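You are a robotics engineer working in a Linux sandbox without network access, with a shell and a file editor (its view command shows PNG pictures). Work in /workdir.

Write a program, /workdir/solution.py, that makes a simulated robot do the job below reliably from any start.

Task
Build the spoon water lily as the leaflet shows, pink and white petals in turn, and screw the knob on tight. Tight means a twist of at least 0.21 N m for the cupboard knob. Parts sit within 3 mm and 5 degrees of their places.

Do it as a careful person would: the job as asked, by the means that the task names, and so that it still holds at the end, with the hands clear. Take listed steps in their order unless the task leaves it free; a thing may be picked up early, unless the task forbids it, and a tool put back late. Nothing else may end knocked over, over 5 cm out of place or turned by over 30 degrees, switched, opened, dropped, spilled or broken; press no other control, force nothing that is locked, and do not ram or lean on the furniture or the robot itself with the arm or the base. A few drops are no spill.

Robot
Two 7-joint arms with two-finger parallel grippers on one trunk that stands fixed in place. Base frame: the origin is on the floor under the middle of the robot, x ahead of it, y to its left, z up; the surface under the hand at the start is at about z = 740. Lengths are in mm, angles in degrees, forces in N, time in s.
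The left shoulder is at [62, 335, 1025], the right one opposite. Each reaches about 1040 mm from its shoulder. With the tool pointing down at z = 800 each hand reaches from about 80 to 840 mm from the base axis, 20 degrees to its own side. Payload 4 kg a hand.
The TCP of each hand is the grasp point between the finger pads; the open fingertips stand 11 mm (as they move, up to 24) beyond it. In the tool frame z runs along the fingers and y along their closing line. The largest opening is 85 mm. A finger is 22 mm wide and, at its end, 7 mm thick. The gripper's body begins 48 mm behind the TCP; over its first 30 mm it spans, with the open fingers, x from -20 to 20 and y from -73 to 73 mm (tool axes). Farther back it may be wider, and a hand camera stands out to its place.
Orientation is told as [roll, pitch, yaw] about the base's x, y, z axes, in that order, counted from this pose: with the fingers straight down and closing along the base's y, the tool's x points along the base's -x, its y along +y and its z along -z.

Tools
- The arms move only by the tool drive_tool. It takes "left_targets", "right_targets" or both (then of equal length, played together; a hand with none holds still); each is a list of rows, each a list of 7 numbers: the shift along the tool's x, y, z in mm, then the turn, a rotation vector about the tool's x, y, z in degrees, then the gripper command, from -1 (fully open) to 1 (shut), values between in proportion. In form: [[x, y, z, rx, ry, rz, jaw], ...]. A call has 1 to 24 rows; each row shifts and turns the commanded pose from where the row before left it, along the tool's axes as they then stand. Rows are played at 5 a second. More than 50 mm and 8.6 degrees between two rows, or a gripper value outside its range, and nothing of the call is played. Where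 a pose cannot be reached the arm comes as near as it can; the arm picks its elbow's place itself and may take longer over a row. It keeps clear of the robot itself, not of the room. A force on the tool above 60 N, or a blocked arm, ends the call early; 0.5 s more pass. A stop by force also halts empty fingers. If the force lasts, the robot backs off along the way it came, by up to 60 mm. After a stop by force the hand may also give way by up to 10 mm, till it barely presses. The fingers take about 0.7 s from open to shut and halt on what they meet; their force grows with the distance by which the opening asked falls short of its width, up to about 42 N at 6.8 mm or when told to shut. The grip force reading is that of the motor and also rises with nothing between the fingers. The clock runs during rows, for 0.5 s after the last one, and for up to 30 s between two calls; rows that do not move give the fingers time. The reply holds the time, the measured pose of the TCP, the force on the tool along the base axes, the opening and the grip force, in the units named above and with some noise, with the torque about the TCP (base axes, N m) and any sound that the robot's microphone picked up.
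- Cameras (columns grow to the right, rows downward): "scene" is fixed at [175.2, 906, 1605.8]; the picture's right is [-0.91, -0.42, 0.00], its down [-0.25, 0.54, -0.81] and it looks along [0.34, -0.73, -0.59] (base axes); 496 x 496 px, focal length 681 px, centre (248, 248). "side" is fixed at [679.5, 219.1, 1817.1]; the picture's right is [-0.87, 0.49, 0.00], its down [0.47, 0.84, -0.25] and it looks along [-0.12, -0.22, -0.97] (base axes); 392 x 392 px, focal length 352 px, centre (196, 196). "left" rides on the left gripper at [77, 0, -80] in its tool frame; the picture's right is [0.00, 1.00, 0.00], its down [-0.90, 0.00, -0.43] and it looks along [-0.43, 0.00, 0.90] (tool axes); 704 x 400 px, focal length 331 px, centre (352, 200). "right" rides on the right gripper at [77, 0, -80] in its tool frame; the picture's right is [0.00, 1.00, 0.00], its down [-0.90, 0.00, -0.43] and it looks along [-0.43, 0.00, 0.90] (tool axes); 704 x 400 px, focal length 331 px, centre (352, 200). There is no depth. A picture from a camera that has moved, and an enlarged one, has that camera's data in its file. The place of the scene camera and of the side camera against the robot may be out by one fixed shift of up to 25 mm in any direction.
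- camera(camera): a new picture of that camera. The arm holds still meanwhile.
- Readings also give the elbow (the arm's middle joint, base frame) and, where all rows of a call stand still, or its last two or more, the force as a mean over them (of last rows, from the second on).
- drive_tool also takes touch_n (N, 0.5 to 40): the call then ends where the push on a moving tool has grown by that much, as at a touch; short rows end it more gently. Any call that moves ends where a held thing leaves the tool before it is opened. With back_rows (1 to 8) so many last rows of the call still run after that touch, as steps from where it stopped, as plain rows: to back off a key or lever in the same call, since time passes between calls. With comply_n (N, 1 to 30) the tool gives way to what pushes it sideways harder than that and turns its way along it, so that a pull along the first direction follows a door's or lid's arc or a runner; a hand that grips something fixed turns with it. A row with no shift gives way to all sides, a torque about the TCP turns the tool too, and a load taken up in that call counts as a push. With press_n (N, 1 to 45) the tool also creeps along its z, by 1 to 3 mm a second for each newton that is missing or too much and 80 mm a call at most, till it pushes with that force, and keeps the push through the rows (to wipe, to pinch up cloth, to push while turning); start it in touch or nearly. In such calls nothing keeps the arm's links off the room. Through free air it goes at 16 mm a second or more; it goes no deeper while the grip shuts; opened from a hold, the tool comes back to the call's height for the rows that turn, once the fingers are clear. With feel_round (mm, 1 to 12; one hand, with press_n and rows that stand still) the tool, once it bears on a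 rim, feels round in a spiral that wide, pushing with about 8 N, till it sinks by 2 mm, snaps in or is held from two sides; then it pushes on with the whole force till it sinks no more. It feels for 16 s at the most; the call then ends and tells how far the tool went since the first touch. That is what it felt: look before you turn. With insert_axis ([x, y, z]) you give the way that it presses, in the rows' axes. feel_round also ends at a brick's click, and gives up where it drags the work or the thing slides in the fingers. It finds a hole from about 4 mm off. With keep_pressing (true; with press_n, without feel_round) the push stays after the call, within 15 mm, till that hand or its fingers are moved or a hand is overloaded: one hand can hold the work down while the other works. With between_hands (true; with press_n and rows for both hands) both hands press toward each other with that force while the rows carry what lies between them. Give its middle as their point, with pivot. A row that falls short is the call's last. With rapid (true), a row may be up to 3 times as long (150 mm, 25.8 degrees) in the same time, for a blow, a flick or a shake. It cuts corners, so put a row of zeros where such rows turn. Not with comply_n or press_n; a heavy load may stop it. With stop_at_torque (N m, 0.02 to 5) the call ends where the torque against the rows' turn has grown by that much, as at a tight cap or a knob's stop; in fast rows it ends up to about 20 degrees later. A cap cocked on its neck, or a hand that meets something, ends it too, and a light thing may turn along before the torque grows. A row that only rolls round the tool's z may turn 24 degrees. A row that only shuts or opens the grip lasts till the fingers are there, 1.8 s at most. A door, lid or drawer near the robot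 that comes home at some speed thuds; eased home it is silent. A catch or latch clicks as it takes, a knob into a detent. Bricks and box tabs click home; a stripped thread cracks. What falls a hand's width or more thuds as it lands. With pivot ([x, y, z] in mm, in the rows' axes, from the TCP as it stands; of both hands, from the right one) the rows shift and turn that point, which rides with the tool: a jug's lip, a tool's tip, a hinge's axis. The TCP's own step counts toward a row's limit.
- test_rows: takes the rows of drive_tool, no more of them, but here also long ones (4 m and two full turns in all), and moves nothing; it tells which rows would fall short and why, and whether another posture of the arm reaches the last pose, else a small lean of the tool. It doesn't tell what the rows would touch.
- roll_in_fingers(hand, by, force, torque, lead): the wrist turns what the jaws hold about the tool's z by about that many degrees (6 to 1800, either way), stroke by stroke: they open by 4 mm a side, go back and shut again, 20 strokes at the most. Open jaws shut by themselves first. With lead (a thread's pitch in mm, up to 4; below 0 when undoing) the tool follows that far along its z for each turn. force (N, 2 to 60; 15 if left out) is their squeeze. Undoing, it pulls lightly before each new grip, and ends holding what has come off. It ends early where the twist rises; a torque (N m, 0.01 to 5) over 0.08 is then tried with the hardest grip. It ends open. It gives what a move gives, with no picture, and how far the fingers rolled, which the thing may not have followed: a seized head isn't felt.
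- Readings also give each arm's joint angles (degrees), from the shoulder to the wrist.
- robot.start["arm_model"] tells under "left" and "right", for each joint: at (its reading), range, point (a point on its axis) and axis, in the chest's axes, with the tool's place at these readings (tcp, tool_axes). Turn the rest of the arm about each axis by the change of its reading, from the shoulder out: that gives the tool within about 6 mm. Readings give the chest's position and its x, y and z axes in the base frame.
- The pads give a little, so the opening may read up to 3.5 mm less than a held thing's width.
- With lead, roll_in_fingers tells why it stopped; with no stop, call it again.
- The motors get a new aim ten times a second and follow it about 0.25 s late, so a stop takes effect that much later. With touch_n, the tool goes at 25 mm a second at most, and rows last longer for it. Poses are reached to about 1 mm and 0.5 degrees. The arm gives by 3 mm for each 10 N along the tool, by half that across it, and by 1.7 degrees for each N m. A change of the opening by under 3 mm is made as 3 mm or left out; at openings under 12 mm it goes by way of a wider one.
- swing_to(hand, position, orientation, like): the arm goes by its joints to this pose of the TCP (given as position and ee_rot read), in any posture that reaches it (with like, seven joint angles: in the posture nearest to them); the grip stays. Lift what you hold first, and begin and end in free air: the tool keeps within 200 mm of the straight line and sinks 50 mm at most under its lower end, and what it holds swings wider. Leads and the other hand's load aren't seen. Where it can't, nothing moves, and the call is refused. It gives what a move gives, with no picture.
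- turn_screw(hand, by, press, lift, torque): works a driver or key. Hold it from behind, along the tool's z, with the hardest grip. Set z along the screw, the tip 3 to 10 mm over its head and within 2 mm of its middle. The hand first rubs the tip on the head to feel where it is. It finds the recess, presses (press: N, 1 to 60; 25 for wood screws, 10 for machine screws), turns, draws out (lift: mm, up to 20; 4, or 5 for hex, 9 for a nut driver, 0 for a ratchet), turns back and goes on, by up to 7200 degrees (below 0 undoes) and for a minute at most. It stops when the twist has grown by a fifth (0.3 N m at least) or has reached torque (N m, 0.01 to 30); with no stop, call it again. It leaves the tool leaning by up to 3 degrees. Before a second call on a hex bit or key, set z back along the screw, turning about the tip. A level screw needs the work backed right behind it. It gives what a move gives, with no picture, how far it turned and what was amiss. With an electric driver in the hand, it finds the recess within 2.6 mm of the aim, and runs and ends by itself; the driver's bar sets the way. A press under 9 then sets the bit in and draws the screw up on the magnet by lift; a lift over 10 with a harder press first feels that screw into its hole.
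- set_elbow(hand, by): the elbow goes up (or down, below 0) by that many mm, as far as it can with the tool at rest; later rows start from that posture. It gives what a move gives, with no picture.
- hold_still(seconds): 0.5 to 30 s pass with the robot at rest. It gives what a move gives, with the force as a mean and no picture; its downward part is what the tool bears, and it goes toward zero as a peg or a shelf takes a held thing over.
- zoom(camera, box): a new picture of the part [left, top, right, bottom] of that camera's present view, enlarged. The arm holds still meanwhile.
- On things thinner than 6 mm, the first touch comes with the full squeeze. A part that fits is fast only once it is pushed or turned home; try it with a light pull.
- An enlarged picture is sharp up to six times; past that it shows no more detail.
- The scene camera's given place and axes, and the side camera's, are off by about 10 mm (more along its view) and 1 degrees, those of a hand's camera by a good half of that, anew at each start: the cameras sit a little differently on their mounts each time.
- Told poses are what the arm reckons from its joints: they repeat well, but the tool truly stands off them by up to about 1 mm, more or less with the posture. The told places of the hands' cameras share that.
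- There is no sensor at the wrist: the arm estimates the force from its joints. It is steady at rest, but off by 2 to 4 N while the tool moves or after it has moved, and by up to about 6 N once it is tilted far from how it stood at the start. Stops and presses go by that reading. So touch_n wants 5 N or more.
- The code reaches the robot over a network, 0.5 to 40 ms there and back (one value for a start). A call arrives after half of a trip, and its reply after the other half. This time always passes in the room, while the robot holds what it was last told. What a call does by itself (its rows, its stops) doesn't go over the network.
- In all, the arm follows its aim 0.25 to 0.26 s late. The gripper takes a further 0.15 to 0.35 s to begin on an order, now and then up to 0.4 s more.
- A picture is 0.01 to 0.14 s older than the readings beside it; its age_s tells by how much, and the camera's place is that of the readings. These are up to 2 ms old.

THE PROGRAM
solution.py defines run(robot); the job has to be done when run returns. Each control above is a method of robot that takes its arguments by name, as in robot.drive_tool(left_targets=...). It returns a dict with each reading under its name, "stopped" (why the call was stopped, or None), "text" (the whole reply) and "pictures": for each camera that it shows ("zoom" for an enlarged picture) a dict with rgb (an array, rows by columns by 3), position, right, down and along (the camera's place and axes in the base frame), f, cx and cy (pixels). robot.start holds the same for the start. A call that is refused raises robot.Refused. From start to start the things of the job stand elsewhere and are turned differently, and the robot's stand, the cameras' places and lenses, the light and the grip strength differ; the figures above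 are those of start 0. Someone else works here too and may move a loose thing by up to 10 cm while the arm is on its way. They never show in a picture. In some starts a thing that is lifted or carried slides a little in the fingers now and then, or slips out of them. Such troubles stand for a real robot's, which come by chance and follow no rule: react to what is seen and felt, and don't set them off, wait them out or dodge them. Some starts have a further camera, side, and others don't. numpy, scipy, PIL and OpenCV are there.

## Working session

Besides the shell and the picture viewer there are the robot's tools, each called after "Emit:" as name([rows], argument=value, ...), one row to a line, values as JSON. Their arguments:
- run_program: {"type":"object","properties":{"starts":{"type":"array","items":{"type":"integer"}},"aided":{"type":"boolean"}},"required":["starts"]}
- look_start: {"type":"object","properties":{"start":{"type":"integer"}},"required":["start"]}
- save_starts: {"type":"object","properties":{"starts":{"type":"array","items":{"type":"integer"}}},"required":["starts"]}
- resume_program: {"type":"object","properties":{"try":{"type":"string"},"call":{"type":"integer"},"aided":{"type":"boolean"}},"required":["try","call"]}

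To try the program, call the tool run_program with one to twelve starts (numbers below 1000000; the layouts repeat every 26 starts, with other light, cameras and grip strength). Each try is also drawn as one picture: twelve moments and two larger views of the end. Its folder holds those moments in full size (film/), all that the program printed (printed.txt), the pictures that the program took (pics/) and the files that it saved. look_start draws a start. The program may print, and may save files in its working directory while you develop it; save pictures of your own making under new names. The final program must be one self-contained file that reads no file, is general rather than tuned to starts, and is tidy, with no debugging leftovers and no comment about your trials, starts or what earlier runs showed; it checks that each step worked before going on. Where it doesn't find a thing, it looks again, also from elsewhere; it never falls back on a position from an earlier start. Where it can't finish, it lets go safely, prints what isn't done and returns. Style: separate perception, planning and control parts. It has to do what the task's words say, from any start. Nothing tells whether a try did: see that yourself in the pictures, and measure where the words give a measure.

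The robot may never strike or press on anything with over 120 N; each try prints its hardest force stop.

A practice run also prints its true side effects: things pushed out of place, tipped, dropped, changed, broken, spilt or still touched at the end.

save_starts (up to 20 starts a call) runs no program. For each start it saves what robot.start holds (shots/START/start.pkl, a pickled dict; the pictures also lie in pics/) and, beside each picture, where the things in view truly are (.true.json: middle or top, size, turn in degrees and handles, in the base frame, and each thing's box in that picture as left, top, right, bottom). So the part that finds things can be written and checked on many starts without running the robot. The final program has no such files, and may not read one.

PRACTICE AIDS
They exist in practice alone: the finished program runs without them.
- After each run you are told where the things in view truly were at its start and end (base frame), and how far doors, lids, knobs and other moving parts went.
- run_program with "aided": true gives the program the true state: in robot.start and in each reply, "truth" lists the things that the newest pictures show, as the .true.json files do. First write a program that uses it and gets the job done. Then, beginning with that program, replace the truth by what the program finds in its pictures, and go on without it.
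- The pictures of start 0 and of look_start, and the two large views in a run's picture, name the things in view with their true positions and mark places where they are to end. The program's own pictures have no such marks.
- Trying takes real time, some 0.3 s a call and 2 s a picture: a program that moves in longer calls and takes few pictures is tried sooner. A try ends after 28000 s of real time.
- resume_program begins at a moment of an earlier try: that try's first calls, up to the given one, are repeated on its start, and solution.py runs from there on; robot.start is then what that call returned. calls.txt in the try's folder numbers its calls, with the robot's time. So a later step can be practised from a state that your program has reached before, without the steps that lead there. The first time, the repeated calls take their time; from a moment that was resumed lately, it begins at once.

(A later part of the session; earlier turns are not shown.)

View /workdir/v/kk.jpg

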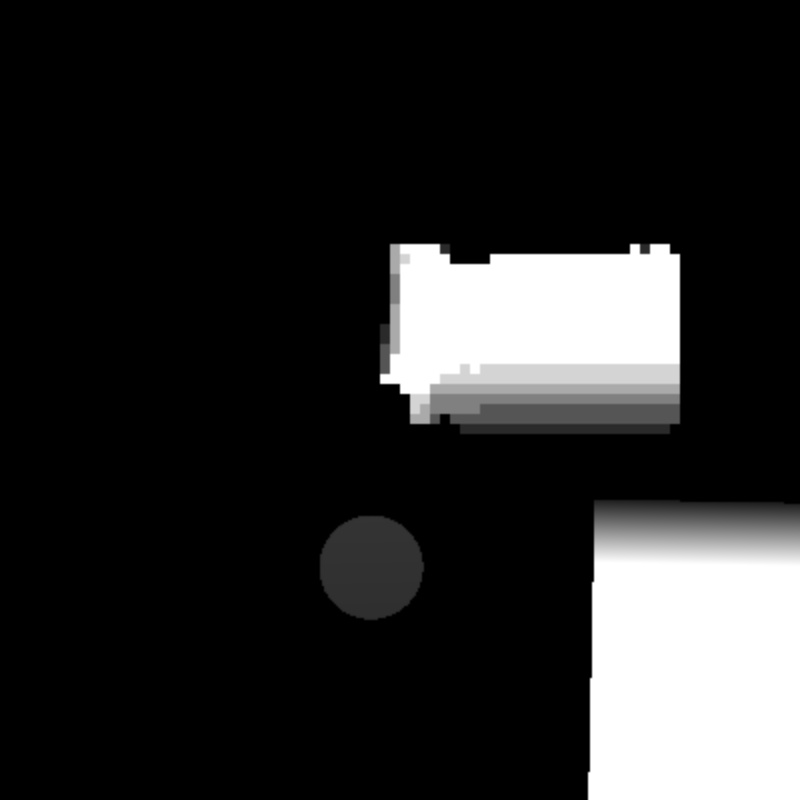

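```bash
cd /workdir && wc -l src/*.py && cat build.py && cat hooks.py
```

```text
   190 src/a_geometry.py
   144 src/b_models.py
   226 src/c_fit.py
   323 src/d_find.py
    95 src/d_world.py
    92 src/e_arm.py
   506 src/f_plan.py
    79 src/f_route.py
   154 src/g_hand.py
   436 src/h_skills.py
   123 src/i_job.py
  2368 total
import sys,glob,pickle,base64,zlib,re
src=''.join(open(f).read() for f in sorted(glob.glob('/workdir/src/*.py')))
extra=''
st=[a for a in sys.argv[1:] if a.endswith('.pkl')]
if len(sys.argv)>1:
    blob=None
    if st:
        S=pickle.load(open(st[0],'rb')); S['calls']=int(re.findall(r'state_(\d+)',st[0])[0])
        blob=base64.b64encode(zlib.compress(pickle.dumps(S))).decode()
    extra=f'\n\n_RESUME={blob!r}\n'
open('/workdir/solution.py','w').write(src+extra+''.join('\n\n'+open(f).read() for f in sys.argv[1:] if f.endswith('.py')))
compile(open('/workdir/solution.py').read(),'s','exec')
import pickle,time,os,traceback,builtins,zlib,base64
_S=pickle.loads(zlib.decompress(base64.b64decode(_RESUME))) if _RESUME else None
np.set_printoptions(precision=2,suppress=True,linewidth=200)
_STOP=10**9
_LOG=open('log.txt','w'); _T={'calls':_S['calls'] if _S else 0,'job':None,'n':0,'fit':None}
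def _log(*a):
    j=_T['job']; builtins.print(f"[{_T['calls']} {j.hand.readings['time_s'] if j else 0:.0f}s]",*a,file=_LOG,flush=True)
def print(*a): _log('PRINT',*a); builtins.print(f"[{_T['calls']}]",*[str(x)[:110] for x in a])
def _pd(p): return f"{p[:3,3].round(1)} yaw{heading(p[:,0]):.1f} tilt{tilt_of(p):.1f}"
class _Robot:
    def __init__(s,r):
        s._r=r; s.start=dict(r.start); s.Refused=r.Refused
        if _S: s.start.update(arm_model=_S['start']['arm_model'],pictures={n:{**p,'rgb':np.zeros((400,704,3),np.uint8)} for n,p in _S['start']['pictures'].items()}); s.start={**_S['start'],**s.start}; s.start.update(r.hold_still(seconds=0.5) if 'left_position' not in r.start else {}) 
        _T['start']={**{k:v for k,v in s.start.items() if k not in('pictures','truth')},'pictures':{n:{a:b for a,b in p.items() if a!='rgb'} for n,p in s.start['pictures'].items() if n in('left','right')}}
    def __getattr__(s,n):
        def f(**k):
            try: r=getattr(s._r,n)(**k)
            except s.Refused as e:
                h=_T['job'].hand; _log('   REFUSED',n,e,'from',h.posture,h.pose[:3,3],{a:np.array(b) for a,b in k.items() if a in('like','position','orientation')},'other',[(o.posture,o.pose[:3,3]) for o in _T['job'].hands.values() if o is not h]); raise
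            _T['calls']+=1
            hp=r.get('hardest press of base, trunk or arm so far',_T.get('hp'))
            if hp!=_T.get('hp'):
                _T['hp']=hp; print('PRESS',hp,n); _log('   PRESS',hp,n,{a:np.array(b) for a,b in k.items() if a in('like','position','orientation')},'before',_T.get('last'),'now',[(r.get(h+'_joint angles'),r.get(h+'_position'),r.get(h+'_elbow')) for h in('left','right')])
            _T['last']=[(r.get(h+'_joint angles'),r.get(h+'_position')) for h in('left','right')]
            if _T['calls']>_STOP: raise SystemExit
            if r.get('stopped') or 'sound' in str(list(r)) or n=='roll_in_fingers' or 'feel_round' in k:
                h=_T['job'].hand.name; _log('   call',n,{a:b for a,b in k.items() if a in('touch_n','press_n','feel_round','stop_at_torque')},'stopped:',str(r.get('stopped')).replace('the force on the tool changed by as much as was asked','touch').split('; the commanded')[0],{a:b for a,b in r.items() if not a.startswith(('left','right','chest')) and not a.startswith(('stopped','hardest')) and a not in('text','pictures','time_s','truth')},r.get(h+'_position'),r.get(h+'_force'),r.get(h+'_width'),r.get(h+'_ft_torque'))
            return r
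        return f
def _draw(view,solid,pose,tag):
    img=view.rgb[:,:,::-1].copy(); l,d,o,t=solid.visible_edges(place(inverse(pose),view.eye),1.5); P=place(pose,l)
    for u in view.project(P[view.shows(P)]): cv2.circle(img,(int(u[0]*16),int(u[1]*16)),10,(0,255,0),-1,cv2.LINE_AA,4)
    os.makedirs('fit',exist_ok=True); cv2.imwrite(f"fit_{_T['calls']:04d}_{tag}.jpg",img,[1,80])
_fs,_bf=fit_solid,best_fit
def fit_solid(solid,pose,views,*a,**k):
    f=_fs(solid,pose,views,*a,**k); _T['fit']=(solid,views[-1],f); return f
def best_fit(solid,poses,views,*a,**k):
    f=_bf(solid,poses,views,*a,**k); _T['fit']=(solid,views[-1],f); return f
def _wrap(cls,name,before=None,after=None,pic=False):
    old=getattr(cls,name)
    def f(s,*a,**k):
        b=before(s,*a,**k) if before else None; t=time.process_time()
        try: r=old(s,*a,**k)
        except Setback:
            if pic and _T['fit']: so,v,ft=_T['fit']; _draw(v,so,ft.pose,name+'_FAIL'); _log('  ',name,'FAIL score %.2f n%d'%(ft.score,ft.count),_pd(ft.pose))
            raise
        sc=''
        if pic: so,v,ft=_T['fit']; sc='score %.2f n%d'%(ft.score,ft.count); _draw(v,so,ft.pose,name)
        if after: _log('  ',name,after(s,b,r,*a,**k),sc,'cpu%.0f'%(time.process_time()-t) if time.process_time()-t>3 else '')
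        return r
    setattr(cls,name,f)
def _dd(a,b): d=inverse(a)@b; return f"d={d[:3,3]} r={rotation_vector(d).round(1)}"
def _gd(g,T): u=-g.tool[:3,2]; return 'pitch%.0f roll%.0f w%.0f lean%.0f'%(np.degrees(np.arctan2(u[0],u[2])),np.degrees(np.arcsin(u[1])),g.width,angle_between(T[:3,2],-Z))
def _state(j):
    w=j.world; pickle.dump({'fixed':[(t.kind,t.pose,t.score) for t in w.fixed],'loose':[(t.kind,t.pose,t.score) for t in w.loose],'lily':[(t.kind,t.pose,t.score) for t in w.lily],'H':w.ground.heights.astype(np.int16),'E':w.ground.edges,'mounts':{n:h.mount for n,h in j.hands.items()},'hand':j.hand.name,'start':_T['start']},open(f"state_{_T['calls']:04d}.pkl",'wb'))
_wrap(Job,'reach_for',lambda s,p:(_log('TAKE',p.hand,p.thing.kind,_pd(p.thing.pose),_gd(p.grasp,p.thing.pose@p.grasp.tool),'direct' if p.direct else 'DRAG' if p.pull is not None else 'RELAY' if p.seats else 'CLEAR','slot',p.seats[0].slot if p.seats else None,'cost %.1f'%p.cost),_state(s)))
_wrap(Job,'take',None,lambda s,b,r,p:f'width {s.hand.opening}')
_wrap(Job,'drag',None,lambda s,b,r,p:f'pull {p.pull}')
_wrap(Job,'lose',lambda s,t,why:_log('   LOSE',t.kind,_pd(t.pose),'opening',s.hand.opening))
_wrap(Job,'let_go',lambda s,r:s.hand.pose@s.world.held.pose,lambda s,b,r,*a:_pd(b))
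_wrap(Job,'recover',lambda s:(_state(s),_log('   at',s.hand.name,s.hand.posture.round(),s.hand.pose[:3,3].round(),'open',s.hand.opening)))
_rv=World.review
def _review(w,views):
    old=list(w.loose); P={t:t.pose for t in old}; _rv(w,views)
    ch=[f'-{t.kind} {_pd(t.pose)}' for t in old if t not in w.loose]+[f'+{t.kind} {_pd(t.pose)} s{t.score:.2f}' for t in w.loose if t not in old]+[f'~{t.kind} {_dd(P[t],t.pose)}' for t in w.loose if t in old and t.pose is not P[t]]
    if ch and len(views)<6: _log('   review','; '.join(ch))
World.review=_review
_wrap(Job,'close_in',lambda s,t,g:t.pose,lambda s,b,r,t,g:_dd(b,t.pose),True)
_wrap(Job,'check_hold',lambda s:(s.world.held.pose,s.firm),lambda s,b,r:_dd(b[0],s.world.held.pose)+(' UNFIRM' if b[1] and not s.firm else ''),True)
_wrap(Job,'measure_base',lambda s,t,*a:t.pose,lambda s,b,r,t,*a:_dd(b,t.pose),True)
_wrap(Job,'insert',None,lambda s,b,r,seat:'slot %s lean %.0f '%(r.slot,angle_between(s.hand.pose[:3,2],-Z))+_dd(r.pose,s.hand.pose@s.world.held.pose)+f' F={s.hand.force}')
_wrap(Job,'confirm',None,lambda s,b,r,t,seat:_dd(seat.pose,_T['fit'][2].pose),True)
_wrap(Job,'calibrate_on',None,lambda s,b,r,t:f'{t.kind} {_pd(t.pose)} {r} {_dd(CAMERA_MOUNT,s.hand.mount)} miss {_T.get("miss")}')
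_fm=fit_mount
def fit_mount(m): r=_fm(m); _T['miss']=(len(m),round(r[1],2)); return r
_wrap(Job,'survey',None,lambda s,b,r:f'missing {s.world.missing()}')
_wrap(Job,'look_over',None,lambda s,b,r,p,*a:f'{p.round()} {s.world.missing()}')
_wrap(Job,'tighten',lambda s:s.hand.pose,lambda s,b,r:f'{r:.3f} {_dd(b,s.hand.pose)}')
_wrap(Job,'find_lily',lambda s:s.world.crown.pose,lambda s,b,r:_dd(b,s.world.crown.pose),True)
_init=Job.__init__
def _i(s,r):
    _init(s,r); _T['job']=s
    if _S:
        w=s.world; w.fixed,w.loose,w.lily=([Thing(*t) for t in _S[k]] for k in('fixed','loose','lily')); w.ground.heights=_S['H'].astype(np.float32); w.ground.edges=_S['E']; w.ground.walls=_S['E'][_S['E'][:,2]<-450]
        for n,h in s.hands.items(): h.mount=_S['mounts'][n]
        s.hand=s.hands[_S['hand']]
Job.__init__=_i
_run=run
def run(robot):
    try: _run(_Robot(robot))
    except Exception: _log(traceback.format_exc()); raise
    finally: _state(_T['job']); _log('END cpu %.0f'%time.process_time())
```

```bash
cd /workdir && cat src/a_geometry.py src/b_models.py
```

```text
import contextlib
import functools
import itertools
from dataclasses import dataclass, field

import cv2
import numpy as np
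from scipy.optimize import least_squares, linear_sum_assignment
from scipy.spatial import ConvexHull
from scipy.spatial.transform import Rotation

# ======================================================================================
# Geometry: poses are 4 x 4 matrices, lengths are in mm, angles in degrees
# ======================================================================================

X, Y, Z = np.eye(3)
TOOL_DOWN = np.diag([-1.0, 1.0, -1.0, 1.0])


def unit(v):
    return v / np.maximum(np.linalg.norm(v, axis=-1, keepdims=True), 1e-9)


def frame(rotation=np.eye(3), origin=(0, 0, 0)):
    pose = np.eye(4)
    pose[:3, :3], pose[:3, 3] = rotation, origin
    return pose


def shift(*xyz):
    return frame(origin=np.ravel(xyz))


def turn(axis, angle=1.0):
    """Turn about an axis by an angle, or by a rotation vector alone."""
    return frame(Rotation.from_rotvec(np.asarray(axis, float) * angle, degrees=True).as_matrix())


def raised(pose, height):
    return shift(0, 0, height) @ pose


def inverse(pose):
    return frame(pose[:3, :3].T, -pose[:3, :3].T @ pose[:3, 3])


def place(pose, points):
    return np.asarray(points, float) @ pose[:3, :3].T + pose[:3, 3]


def rotation_vector(pose):
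    return Rotation.from_matrix(pose[:3, :3]).as_rotvec(degrees=True)


def angle_between(a, b):
    return float(np.degrees(np.arccos(np.clip(unit(a) @ unit(b), -1, 1))))


def heading(v):
    return float(np.degrees(np.arctan2(v[1], v[0])))


def wrap(angle, period=360.0):
    return (angle + period / 2) % period - period / 2


def tilt_of(pose):
    return angle_between(pose[:3, 2], Z)


def blend(a, b, share):
    """The pose that share of the way from a to b."""
    pose = a @ turn(rotation_vector(inverse(a) @ b), share)
    pose[:3, 3] = a[:3, 3] + share * (b[:3, 3] - a[:3, 3])
    return pose


def pose_from_reading(position, angles):
    return frame(Rotation.from_euler("xyz", angles, degrees=True).as_matrix(), position) @ TOOL_DOWN


def reading_from_pose(pose):
    angles = Rotation.from_matrix((pose @ TOOL_DOWN)[:3, :3]).as_euler("xyz", degrees=True)
    return pose[:3, 3].tolist(), angles.tolist()


def ring(radius, z, count=32):
    angles = np.linspace(0, 2 * np.pi, count, endpoint=False)
    return np.c_[radius * np.cos(angles), radius * np.sin(angles), np.full(count, float(z))]


def corners(xs, ys, zs):
    return np.array(list(itertools.product(xs, ys, zs)), float)


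def along_segments(starts, ends, spacing):
    """Evenly spread points on segments, and for each the number of its segment."""
    lengths = np.linalg.norm(ends - starts, axis=1)
    reach = np.r_[0, np.cumsum(lengths)]
    at = np.arange(spacing / 2, reach[-1], spacing)
    index = np.searchsorted(reach, at) - 1
    share = (at - reach[index]) / lengths[index]
    return starts[index] + share[:, None] * (ends - starts)[index], index


class Convex:
    """A convex piece of a solid. Its tag tells what its edges look like; None hides them."""

    def __init__(self, points, tag=None, crease=50.0):
        hull = ConvexHull(points)
        self.tag = tag
        self.points = hull.points[hull.vertices]
        self.planes = np.unique(hull.equations.round(5), axis=0)
        self.middle = (self.points.min(0) + self.points.max(0)) / 2
        self.radius = np.linalg.norm(self.points - self.middle, axis=1).max()
        face, corner = np.nonzero(hull.neighbors > np.arange(len(hull.neighbors))[:, None])
        sides = np.stack([hull.equations[face], hull.equations[hull.neighbors[face, corner]]], 1)
        bend = np.einsum("ij,ij->i", sides[:, 0, :3], sides[:, 1, :3])
        real = bend < 0.99999
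        self.starts = hull.points[hull.simplices[face, (corner + 1) % 3]][real]
        self.ends = hull.points[hull.simplices[face, (corner + 2) % 3]][real]
        self.sides, self.sharp = sides[real], bend[real] < np.cos(np.radians(crease))

    def edges_seen_from(self, eye):
        """Masks of the outline's edges and of the sharp edges that face the eye."""
        facing = self.sides[..., :3] @ eye + self.sides[..., 3] > 0
        return facing[:, 0] != facing[:, 1], facing.all(1) & self.sharp

    def hides(self, points, eye, grow=0.0):
        """Whether the line of sight from each point to the eye passes through this piece."""
        at_point = points @ self.planes[:, :3].T + self.planes[:, 3] - grow
        at_eye = self.planes[:, :3] @ eye + self.planes[:, 3] - grow
        with np.errstate(divide="ignore", invalid="ignore"):
            share = at_point / (at_point - at_eye)
        enters = np.where(at_point > 0, np.where(at_eye > 0, 2.0, share), 0.0).max(1)
        leaves = np.where((at_point <= 0) & (at_eye > 0), share, 1.0).min(1)
        return enters < leaves

    def distance(self, points):
        """A lower bound of each point's distance from the piece; below 0 inside it."""
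        return (points @ self.planes[:, :3].T + self.planes[:, 3]).max(-1)


@dataclass
class Mark:
    """A closed line on a flat face, running anticlockwise about the face's normal."""
    line: np.ndarray
    tag: str = "hole"
    normal: np.ndarray = field(default_factory=lambda: Z)


class Solid:
    """A rigid thing: convex pieces and the marks on them."""

    def __init__(self, pieces, marks=()):
        self.pieces, self.marks = list(pieces), list(marks)
        self.points = np.vstack([piece.points for piece in self.pieces])
        self.middle = (self.points.min(0) + self.points.max(0)) / 2
        self.radius = np.linalg.norm(self.points - self.middle, axis=1).max()

    def hides(self, points, eye, grow=0.0):
        return np.any([piece.hides(points, eye, grow) for piece in self.pieces], axis=0)

    def distance(self, points):
        return np.min([piece.distance(points) for piece in self.pieces], axis=0)

    def visible_edges(self, eye, spacing):
        """Points on the edges that the eye sees: place, direction, outward side and tag."""
        groups = []
        for piece in self.pieces:
            if piece.tag:
                for chosen, tag in zip(piece.edges_seen_from(eye), (piece.tag, "crease")):
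                    if chosen.any():
                        outward = piece.sides[chosen, :, :3].sum(1)
                        groups.append((piece.starts[chosen], piece.ends[chosen], outward, tag, piece))
        for mark in self.marks:
            if unit(eye - mark.line[0]) @ mark.normal > 0.15:
                ends = np.roll(mark.line, -1, axis=0)
                groups.append((mark.line, ends, np.cross(ends - mark.line, mark.normal), mark.tag, None))
        found = [(np.zeros((0, 3)),) * 3 + (np.zeros(0, str),)]
        for starts, ends, outward, tag, owner in groups:
            points, index = along_segments(starts, ends, spacing * (0.6 if owner is None else 1.0))
            seen = np.ones(len(points), bool)
            for piece in self.pieces:
                if piece is not owner:
                    seen &= ~piece.hides(points, eye, -0.05 if owner is None else 0.05)
            index = index[seen]
            found.append((points[seen], unit(ends - starts)[index], unit(outward)[index],
                          np.full(len(index), tag)))
        return tuple(np.concatenate(column) for column in zip(*found))


# ======================================================================================
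# Shapes of the parts and of the hand
# ======================================================================================

def lathe(profile, tag=None, count=32, crease=170.0):
    return Convex(np.vstack([ring(radius, z, count) for radius, z in profile]), tag, crease)


def slot_mark(pose, width):
    """The mouth of a slot whose long side runs along the y axis of the pose."""
    return Mark(place(pose, np.array([[-1, -1, 0], [1, -1, 0], [1, 1, 0], [-1, 1, 0]]) * [1.8, width / 2, 0]))


class Hub(Solid):
    """A wooden disc with a ring of slots and a boss. The origin is in its bottom face."""

    FACE = 20.0

    def __init__(self, radius, boss, height, slots, slot_radius, slot_width):
        self.height, self.boss = height, boss
        self.slots = [turn(Z, 360 / slots * k) @ shift(slot_radius, 0, self.FACE) for k in range(slots)]
        super().__init__(
            [lathe([(radius - 1, 0), (radius, 1), (radius, self.FACE - 1), (radius - 1, self.FACE)], "wood"),
             lathe([(boss, 1), (boss, height - 1), (boss - 1, height)], "wood")],
            [slot_mark(slot, slot_width) for slot in self.slots] + [Mark(ring(3.5, height, 24))])


class Spoon(Solid):
    """A spoon as it stands in a slot: the origin is the tang's tip, z runs up the tang and
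    the bowl lies toward +x."""

    RISE, THICK = 13.5, 2.8

    def __init__(self, colour, width, bend, stem, waist, bowl):
        (waist_at, waist_width), (bowl_at, length, breadth, depth, proud) = waist, bowl
        self.colour, self.width, self.bend, self.bowl_size = colour, width, bend, (length, breadth)
        self.stem = shift(0, 0, bend) @ turn(Y, -self.RISE)
        self.bowl = self.stem @ shift(bowl_at + length / 2, 0, proud)
        wide, thick = [-width / 2, width / 2], [-self.THICK / 2, self.THICK / 2]
        narrow = [-waist_width / 2, waist_width / 2]
        tang = np.vstack([corners([-0.5, 0.5], [1.6 - width / 2, width / 2 - 1.6], [0]),
                          corners(thick, wide, [2.7, bend - 1.0]),
                          place(self.stem, corners([0.8, 1.4], wide, thick[1:]))])
        root = np.vstack([corners([1.1], wide, thick), corners([waist_at + 0.2], narrow, thick)])
        neck = np.vstack([corners([stem], wide, thick), corners([waist_at - 0.2], narrow, thick)])
        egg = ring(1, 0, 28)
        egg[:, 1] *= 1 - 0.15 * egg[:, 0]
        egg *= [length / 2, breadth / 2, 0]
        shell = [egg] + [egg * share - [0, 0, 1.5 + depth * (1 - share ** 2)] for share in (1, 0.75, 0.4)]
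        super().__init__([Convex(tang, "steel"), Convex(place(self.stem, root), "steel"),
                          Convex(place(self.stem, neck), "steel"),
                          Convex(place(self.bowl, np.vstack(shell)), colour)])


def rack_solid(length, columns, pitch, slot_width):
    places = [shift(x, (k - (columns - 1) / 2) * pitch, RACK_HEIGHT) for k in range(columns) for x in (-12, 12)]
    block = corners([-40, 40], [-length / 2, length / 2], [0, RACK_HEIGHT])
    return Solid([Convex(block, "grey")], [slot_mark(pose, slot_width) for pose in places])


def tin_solid():
    """A fluted wall round a floor with a hole."""
    rim = ring(1, TIN_HEIGHT, 160)
    rim[:, :2] *= 56.0 + 1.1 * np.cos(np.linspace(0, 40 * np.pi, 160, endpoint=False))[:, None]
    stave = [(r, side * r * 0.268, z) for r, z in ((42, 0), (43, 0), (52, 15.3), (53, 15.3)) for side in (-1, 1)]
    wall = [Convex(place(turn(Z, angle), stave)) for angle in range(0, 360, 30)]
    marks = [Mark(rim, "green"), Mark(ring(43.2, TIN_FLOOR, 48), "plain"), Mark(ring(3.5, TIN_FLOOR, 24), "plain")]
    return Solid(wall + [lathe([(43, 0), (43, TIN_FLOOR - 0.2)], count=12)], marks)


def knob_solid():
    """Eight lobes on a short foot."""
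    profile = [(7.6, 6), (16.1, 11.8), (16.2, 19.5), (11.6, 24.8), (2, KNOB_HEIGHT)]
    bar = np.vstack([ring(radius, z, 24) * [1, 0.62, 1] for radius, z in profile])
    return Solid([Convex(place(turn(Z, angle), bar), "orange", 170) for angle in range(0, 180, 45)]
                 + [lathe([(9, 0), (9, 1.6), (6.5, 6.5)], "orange")])


def leaflet_solid():
    """A leaning board on a prop. The origin is under the middle of its lower edge."""
    board = place(shift(0, 0, 9) @ turn(Y, 31), corners([0, 2], [-210, 210], [0, 297]))
    prop = np.vstack([board + [3, 0, -2], corners([5, 190], [-210, 210], [0, 7])]) * [1, 0.995, 1]
    return Solid([Convex(board, "paper", 170), Convex(prop)])


TABLE = 740.0
ROOM = np.array([[100.0, -900.0], [1100.0, 900.0]])
ROD_TOP, STAND_SEAT, RACK_HEIGHT = 111.0, 22.0, 22.5
TIN_FLOOR, TIN_HEIGHT, DISC_HEIGHT, KNOB_HEIGHT = 2.0, 16.0, 12.3, 26.0

SOUP_SPOON = dict(width=10.0, bend=20.0, stem=28.6, waist=(15.5, 7.1), bowl=(25.5, 55.8, 37.6, 7.5, 1.0))
SHAPES = {
    "stand": Solid([lathe([(59.7, 0), (59.7, 10.5), (56.4, 13)], "black", 48), lathe([(25, 2), (25, STAND_SEAT)]),
                    lathe([(3, 5), (3, ROD_TOP - 1.2), (1.8, ROD_TOP)], "steel", 12)]),
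    "tin": tin_solid(),
    "large hub": Hub(38.0, 15.0, 32.0, 8, 30.0, 11.0),
    "small hub": Hub(28.0, 12.0, 43.0, 6, 20.0, 9.0),
    "disc": Solid([lathe([(26, 0), (26, DISC_HEIGHT - 1.1), (24.9, DISC_HEIGHT)], "yellow", 48)],
                  [Mark(ring(3.5, DISC_HEIGHT, 24), "plain")]),
    "knob": knob_solid(),
    "pink spoon": Spoon("pink", **SOUP_SPOON),
    "white spoon": Spoon("white", **SOUP_SPOON),
    "teaspoon": Spoon("purple", 8.0, 19.3, 20.9, (11.8, 5.6), (18.0, 41.5, 27.9, 5.3, 0.7)),
    "long rack": rack_solid(230, 4, 60, 11),
    "short rack": rack_solid(146, 3, 52, 9),
    "leaflet": leaflet_solid(),
    "finished lily": Solid([lathe([(112, 0), (112, 70), (26, 130)])]),
}

CAMERA_MOUNT = shift(77, 0, -80) @ turn(Y, -25.4) @ turn(Z, 90)
WIDEST = 85.0


def fingertip(opening):
    """How far the fingertips stand beyond the TCP; they swing forward as they close."""
    return float(np.sqrt(57.5 ** 2 - (opening / 2 - 5.6) ** 2) - 33.0)


def prism(half_depth, outline):
    return np.array([(x, y, z) for x in (-half_depth, half_depth) for y, z in outline], float)


@functools.cache
def fingers_solid(opening):
    inner, tip = opening / 2, fingertip(opening)
    swing = opening / WIDEST
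    one_side = [corners([-11, 11], [inner, inner + 7], [tip - 38, tip]),
                prism(8, [(inner + 6, tip - 7), (inner + 10, tip - 7), (inner + 13, tip - 15),
                          (inner + 13, tip - 40), (inner + 6, tip - 40)]),
                prism(15, [(inner + 1, tip - 38), (inner + 14, tip - 36), (inner + 33, tip - 41),
                           (65 + 5 * swing, -58 - 25 * swing), (58 + 5 * swing, -72 - 21 * swing), (30, -88)]),
                prism(20, [(inner + 2, tip - 50), (inner + 13, tip - 44), (20, -84), (7, -78)])]
    return Solid([Convex(points * [1, side, 1]) for points in one_side for side in (-1, 1)])


HAND_BODY = Solid([
    Convex(prism(15, [(-17, -48), (17, -48), (-42, -80), (42, -80), (-36, -97), (36, -97)])),
    lathe([(40, -96), (40, -260)], count=12), lathe([(45, -250), (62, -290), (62, -330), (45, -360)], count=12),
    Convex(corners([-56, -30], [-17, 17], [-119, -78])),
    Convex(place(CAMERA_MOUNT, corners([-20, 20], [-15, 15], [-29, -3]))),
    Convex(np.vstack([corners([35], [-8, 8], [-125, -113]), corners([72], [-8, 8], [-109, -97])])),
    Convex(corners([30, 81], [-46, 46], [-161, -135]))])
```

```bash
cd /workdir && cat src/c_fit.py
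```

```text
# ======================================================================================
# Perception: pictures, and solids fitted to their edges
# ======================================================================================

TONES = np.array([[1 / 3, 1, 0.5], [1 / 3, -1, 0.5], [1 / 3, 0, -1]], np.float32)  # light, red, yellow


class View:
    """A picture of a hand camera, with the tool's pose and the fingers that stand before the lens."""

    def __init__(self, picture, tool, mount, fingers=None):
        self.rgb = picture["rgb"]
        self.focal = float(picture["f"])
        self.centre = np.array([picture["cx"], picture["cy"]]) - 0.5
        self.size = np.array(self.rgb.shape[1::-1])
        self.tool, self.mount = tool, mount
        self.smooth = cv2.GaussianBlur(self.rgb.astype(np.float32), (0, 0), 0.9) + 12.0
        self.fingers = fingers

    @property
    def camera(self):
        return self.tool @ self.mount

    @property
    def eye(self):
        return self.camera[:3, 3]

    def project(self, points):
        local = place(inverse(self.camera), points)
        return local[..., :2] / np.maximum(local[..., 2:], 1.0) * self.focal + self.centre

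    def rays(self, pixels):
        flat = (np.asarray(pixels, float) - self.centre) / self.focal
        return np.concatenate([flat, np.ones_like(flat[..., :1])], -1) @ self.camera[:3, :3].T

    def at_height(self, pixels, z):
        rays = self.rays(pixels)
        return self.eye + rays * (z - self.eye[2]) / np.minimum(rays[..., 2:], -1e-3)

    def scale_at(self, point):
        """Pixels per mm."""
        return self.focal / max((point - self.eye) @ self.camera[:3, 2], 1.0)

    def frames(self, points):
        pixels = self.project(points)
        return ((pixels > 3) & (pixels < self.size - 4)).all(-1)

    def free_of_fingers(self):
        mask = np.ones(self.rgb.shape[:2], np.uint8)
        for piece in self.fingers.pieces:
            grown = piece.points + 2 * np.sign(piece.points - piece.middle)
            pixels = np.clip(self.project(place(self.tool, grown)), -1e5, 1e5).astype(np.int32)
            cv2.fillConvexPoly(mask, cv2.convexHull(pixels), 0)
        return mask

    def overlooks(self, points):
        """A quick test whether points far below the fingers are in the picture."""
        columns, rows = np.moveaxis(np.clip(self.project(points), 0, self.size - 1).astype(int), -1, 0)
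        return self.frames(points) & (self.free_of_fingers[rows, columns] > 0)

    def shows(self, points, others=(), grow=1.0):
        """Whether each point is in the picture, with neither the fingers nor others before it."""
        seen = self.frames(points)
        for solid, pose in [*([(self.fingers, self.tool)] if self.fingers else []), *others]:
            back = inverse(pose)
            if seen.any():
                seen[seen] = ~solid.hides(place(back, points[seen]), place(back, self.eye), grow)
        return seen

    def sample(self, pixels):
        pixels = pixels.astype(np.float32)
        return cv2.remap(self.smooth, pixels[..., 0], pixels[..., 1], cv2.INTER_LINEAR,
                         borderMode=cv2.BORDER_REPLICATE)

    def tones(self, points):
        """Light, red and yellow at rows and columns of points."""
        return np.log(self.sample(self.project(points))) @ TONES

    def table_tones(self):
        """The wooden table is the largest of the yellowish areas."""
        tones = np.log(self.smooth[::8, ::8]).reshape(-1, 3) @ TONES
        order = np.argsort(tones[:, 2])
        return np.median(tones[order[int(0.55 * len(order)):int(0.9 * len(order))]], axis=0)


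def sharpened(picture, tiles):
    """One large picture from enlargements of the parts of a picture, lit as that picture is."""
    side = round(len(tiles) ** 0.5)
    rough = cv2.resize(picture["rgb"], None, fx=side, fy=side).astype(np.float32)
    parts = [part for row in np.vsplit(rough, side) for part in np.hsplit(row, side)]
    for part, tile in zip(parts, tiles):
        fine = tile["rgb"].astype(np.float32)
        part[:] = fine * (cv2.GaussianBlur(part, (0, 0), 8) + 1) / (cv2.GaussianBlur(fine, (0, 0), 8) + 1)
    return {"rgb": np.clip(rough, 0, 255).astype(np.uint8), **{key: picture[key] * side for key in ("f", "cx", "cy")}}


def edge_strength(tags, slopes):
    """How much a change of (brightness, redness, yellowness), going outward, suits each tag."""
    light, red, yellow = slopes.transpose(2, 0, 1)
    plain = np.sqrt(light ** 2 + 2 * red ** 2 + 2 * yellow ** 2)
    suited = {
        "hole": 0.6 * light,
        "pink": 0.7 * yellow - 1.3 * red,
        "purple": 0.8 * yellow - 0.4 * red,
        "white": np.maximum(1.6 * yellow - 0.5 * light, -light),
        "green": red,
        "orange": -0.8 * red - 0.6 * yellow,
        "yellow": -yellow,
        "wood": np.maximum(-2.5 * red - 1.5 * yellow, 0.5 * plain),
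        "black": 0.5 * light + yellow,
    }
    strength = plain
    for tag in set(tags) & set(suited):
        strength = np.where((tags == tag)[:, None], np.maximum(suited[tag], 0), strength)
    return strength


class Edges:
    """A solid's visible edge points in one view, and the picture's edges found across each."""

    CHOICES = 4

    def __init__(self, view, solid, pose, reach, others=(), spacing=1.5):
        local, direction, outward, tags = solid.visible_edges(place(inverse(pose), view.eye), spacing)
        seen = view.shows(place(pose, local), others)
        self.view, self.local, self.tags = view, local[seen], tags[seen]
        self.scale = view.scale_at(place(pose, solid.middle))
        self.pixels = view.project(place(pose, self.local))
        run = view.project(place(pose, self.local + 0.1 * direction[seen])) - self.pixels
        self.normals = unit(run[:, ::-1] * [1, -1])
        out = view.project(place(pose, self.local + 0.1 * outward[seen])) - self.pixels
        self.normals *= np.where((out * self.normals).sum(1) < 0, -1, 1)[:, None]
        self.offsets = self.weights = np.zeros((0, self.CHOICES))
        if len(self.local):
            self.search(int(np.clip(reach * self.scale, 4, 70)))

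    def search(self, reach):
        steps = np.arange(-reach - 2, reach + 3)
        lines = self.pixels[:, None] + steps[None, :, None] * self.normals[:, None]
        beside = self.normals[:, None, ::-1] * [1, -1]
        profile = sum(self.view.sample(lines + k * beside) for k in (-1.5, 0, 1.5)) / 3
        level = cv2.blur(profile, (13, 1), borderType=cv2.BORDER_REPLICATE)[:, 1:-1]
        strength = edge_strength(self.tags, (profile[:, 2:] - profile[:, :-2]) / (2 * level) @ TONES)
        before, here, after = strength[:, :-2], strength[:, 1:-1], strength[:, 2:]
        peaks = np.where((here > before) & (here >= after), here, 0)
        exact = steps[2:-2] + 0.5 * (before - after) / np.minimum(before - 2 * here + after, -1e-9)
        best = np.argsort(-peaks, axis=1)[:, :self.CHOICES]
        power = np.take_along_axis(peaks, best, 1) ** 2
        self.offsets = np.where(power > 0, np.take_along_axis(exact, best, 1), 0) / self.scale
        self.weights = power / (power + 0.03 ** 2) * np.sqrt(power / (power.max(1, keepdims=True) + 1e-9))

    def travel(self, pose):
        """How far each point has moved across its edge, in mm, if the solid has this pose."""
        return ((self.view.project(place(pose, self.local)) - self.pixels) * self.normals).sum(1) / self.scale

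    def pull(self, travel, blur):
        """For each point the gap to the edge that it most likely belongs to, and the trust in it."""
        gaps = self.offsets - travel[:, None]
        odds = self.weights * np.exp(-0.5 * (gaps / max(blur, 0.7 / self.scale)) ** 2)
        total = odds.sum(1)
        return (odds * gaps).sum(1) / (total + 1e-9), total / (total + 0.15)


@dataclass
class Fit:
    pose: np.ndarray
    score: float                # share of the visible edge points that lie on an edge
    count: int
    shares: dict                # that share for each tag


def nudged(pose, pivot, step):
    """The pose shifted by step[:3] and turned by step[3:] about a point of it, in its own axes."""
    return pose @ shift(pivot + step[:3]) @ turn(step[3:]) @ shift(-pivot)


def fit_solid(solid, pose, views, slack, blurs=(3.0, 1.5, 0.7, 0.3), others=(), spacing=1.5):
    """Moves a solid onto the edges in the views. Slack is the doubt about the first pose:
    three shifts and three turns in the solid's own axes."""
    step, probes = np.zeros(6), np.eye(6) * 0.01
    stiffness = np.diag(1 / np.square(slack))
    for blur in blurs:
        now = nudged(pose, solid.middle, step)
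        edges = [Edges(view, solid, now, 3 * blur + 0.5, others, spacing) for view in views]
        slopes = np.vstack([np.stack([e.travel(nudged(pose, solid.middle, step + probe)) / 0.01
                                      for probe in probes], 1) for e in edges])
        for _ in range(5):
            now = nudged(pose, solid.middle, step)
            gaps, trust = np.hstack([e.pull(e.travel(now), blur) for e in edges])
            weighted = slopes.T * trust / (2 * blur) ** 2
            step = step + np.linalg.solve(weighted @ slopes + stiffness, weighted @ gaps - stiffness @ step)
    pose = nudged(pose, solid.middle, step)
    trust = np.hstack([e.pull(e.travel(pose), blurs[-1])[1] for e in edges])
    tags = np.hstack([e.tags for e in edges])
    shares = {tag: float(trust[tags == tag].mean()) for tag in set(tags)}
    return Fit(pose, float(trust.sum() / (len(trust) + 5)), len(trust), shares)


def best_fit(solid, poses, views, slack, blurs=(3.0, 1.5, 0.7, 0.3), others=(), finalists=3, doubt=lambda pose: 0):
    """The best fit from many first guesses: all are tried roughly, the best few finely."""
    def merit(fit):
        return fit.score - doubt(fit.pose)

    spacing = max(solid.radius / 25, 1.0)
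    rough = [fit_solid(solid, pose, views, slack, blurs[:2], others, 2 * spacing) for pose in poses]
    return max((fit_solid(solid, fit.pose, views, slack, blurs[1:], others, spacing)
                for fit in sorted(rough, key=merit)[-finalists:]), key=merit)


def fit_mount(marks):
    """Where the camera truly sits on the hand, and the largest miss of that fit. Each mark is a pose
    of the tool, and where one and the same point then lay in the camera's frame."""
    def mount(x):
        return CAMERA_MOUNT @ shift(x[:3]) @ turn(x[3:6])

    def misses(x):
        gaps = [(place(inverse(tool @ mount(x)), x[6:]) - seen, unit(seen)) for tool, seen in marks]
        return np.concatenate([gap - 0.8 * (gap @ depth) * depth for gap, depth in gaps])

    first = np.r_[np.zeros(6), place(marks[0][0] @ CAMERA_MOUNT, marks[0][1])]
    best = least_squares(lambda x: np.r_[misses(x) / 0.2, x[:6] / [4, 4, 8, 0.6, 0.6, 0.6]], first).x
    return mount(best), np.abs(misses(best)).max()
```

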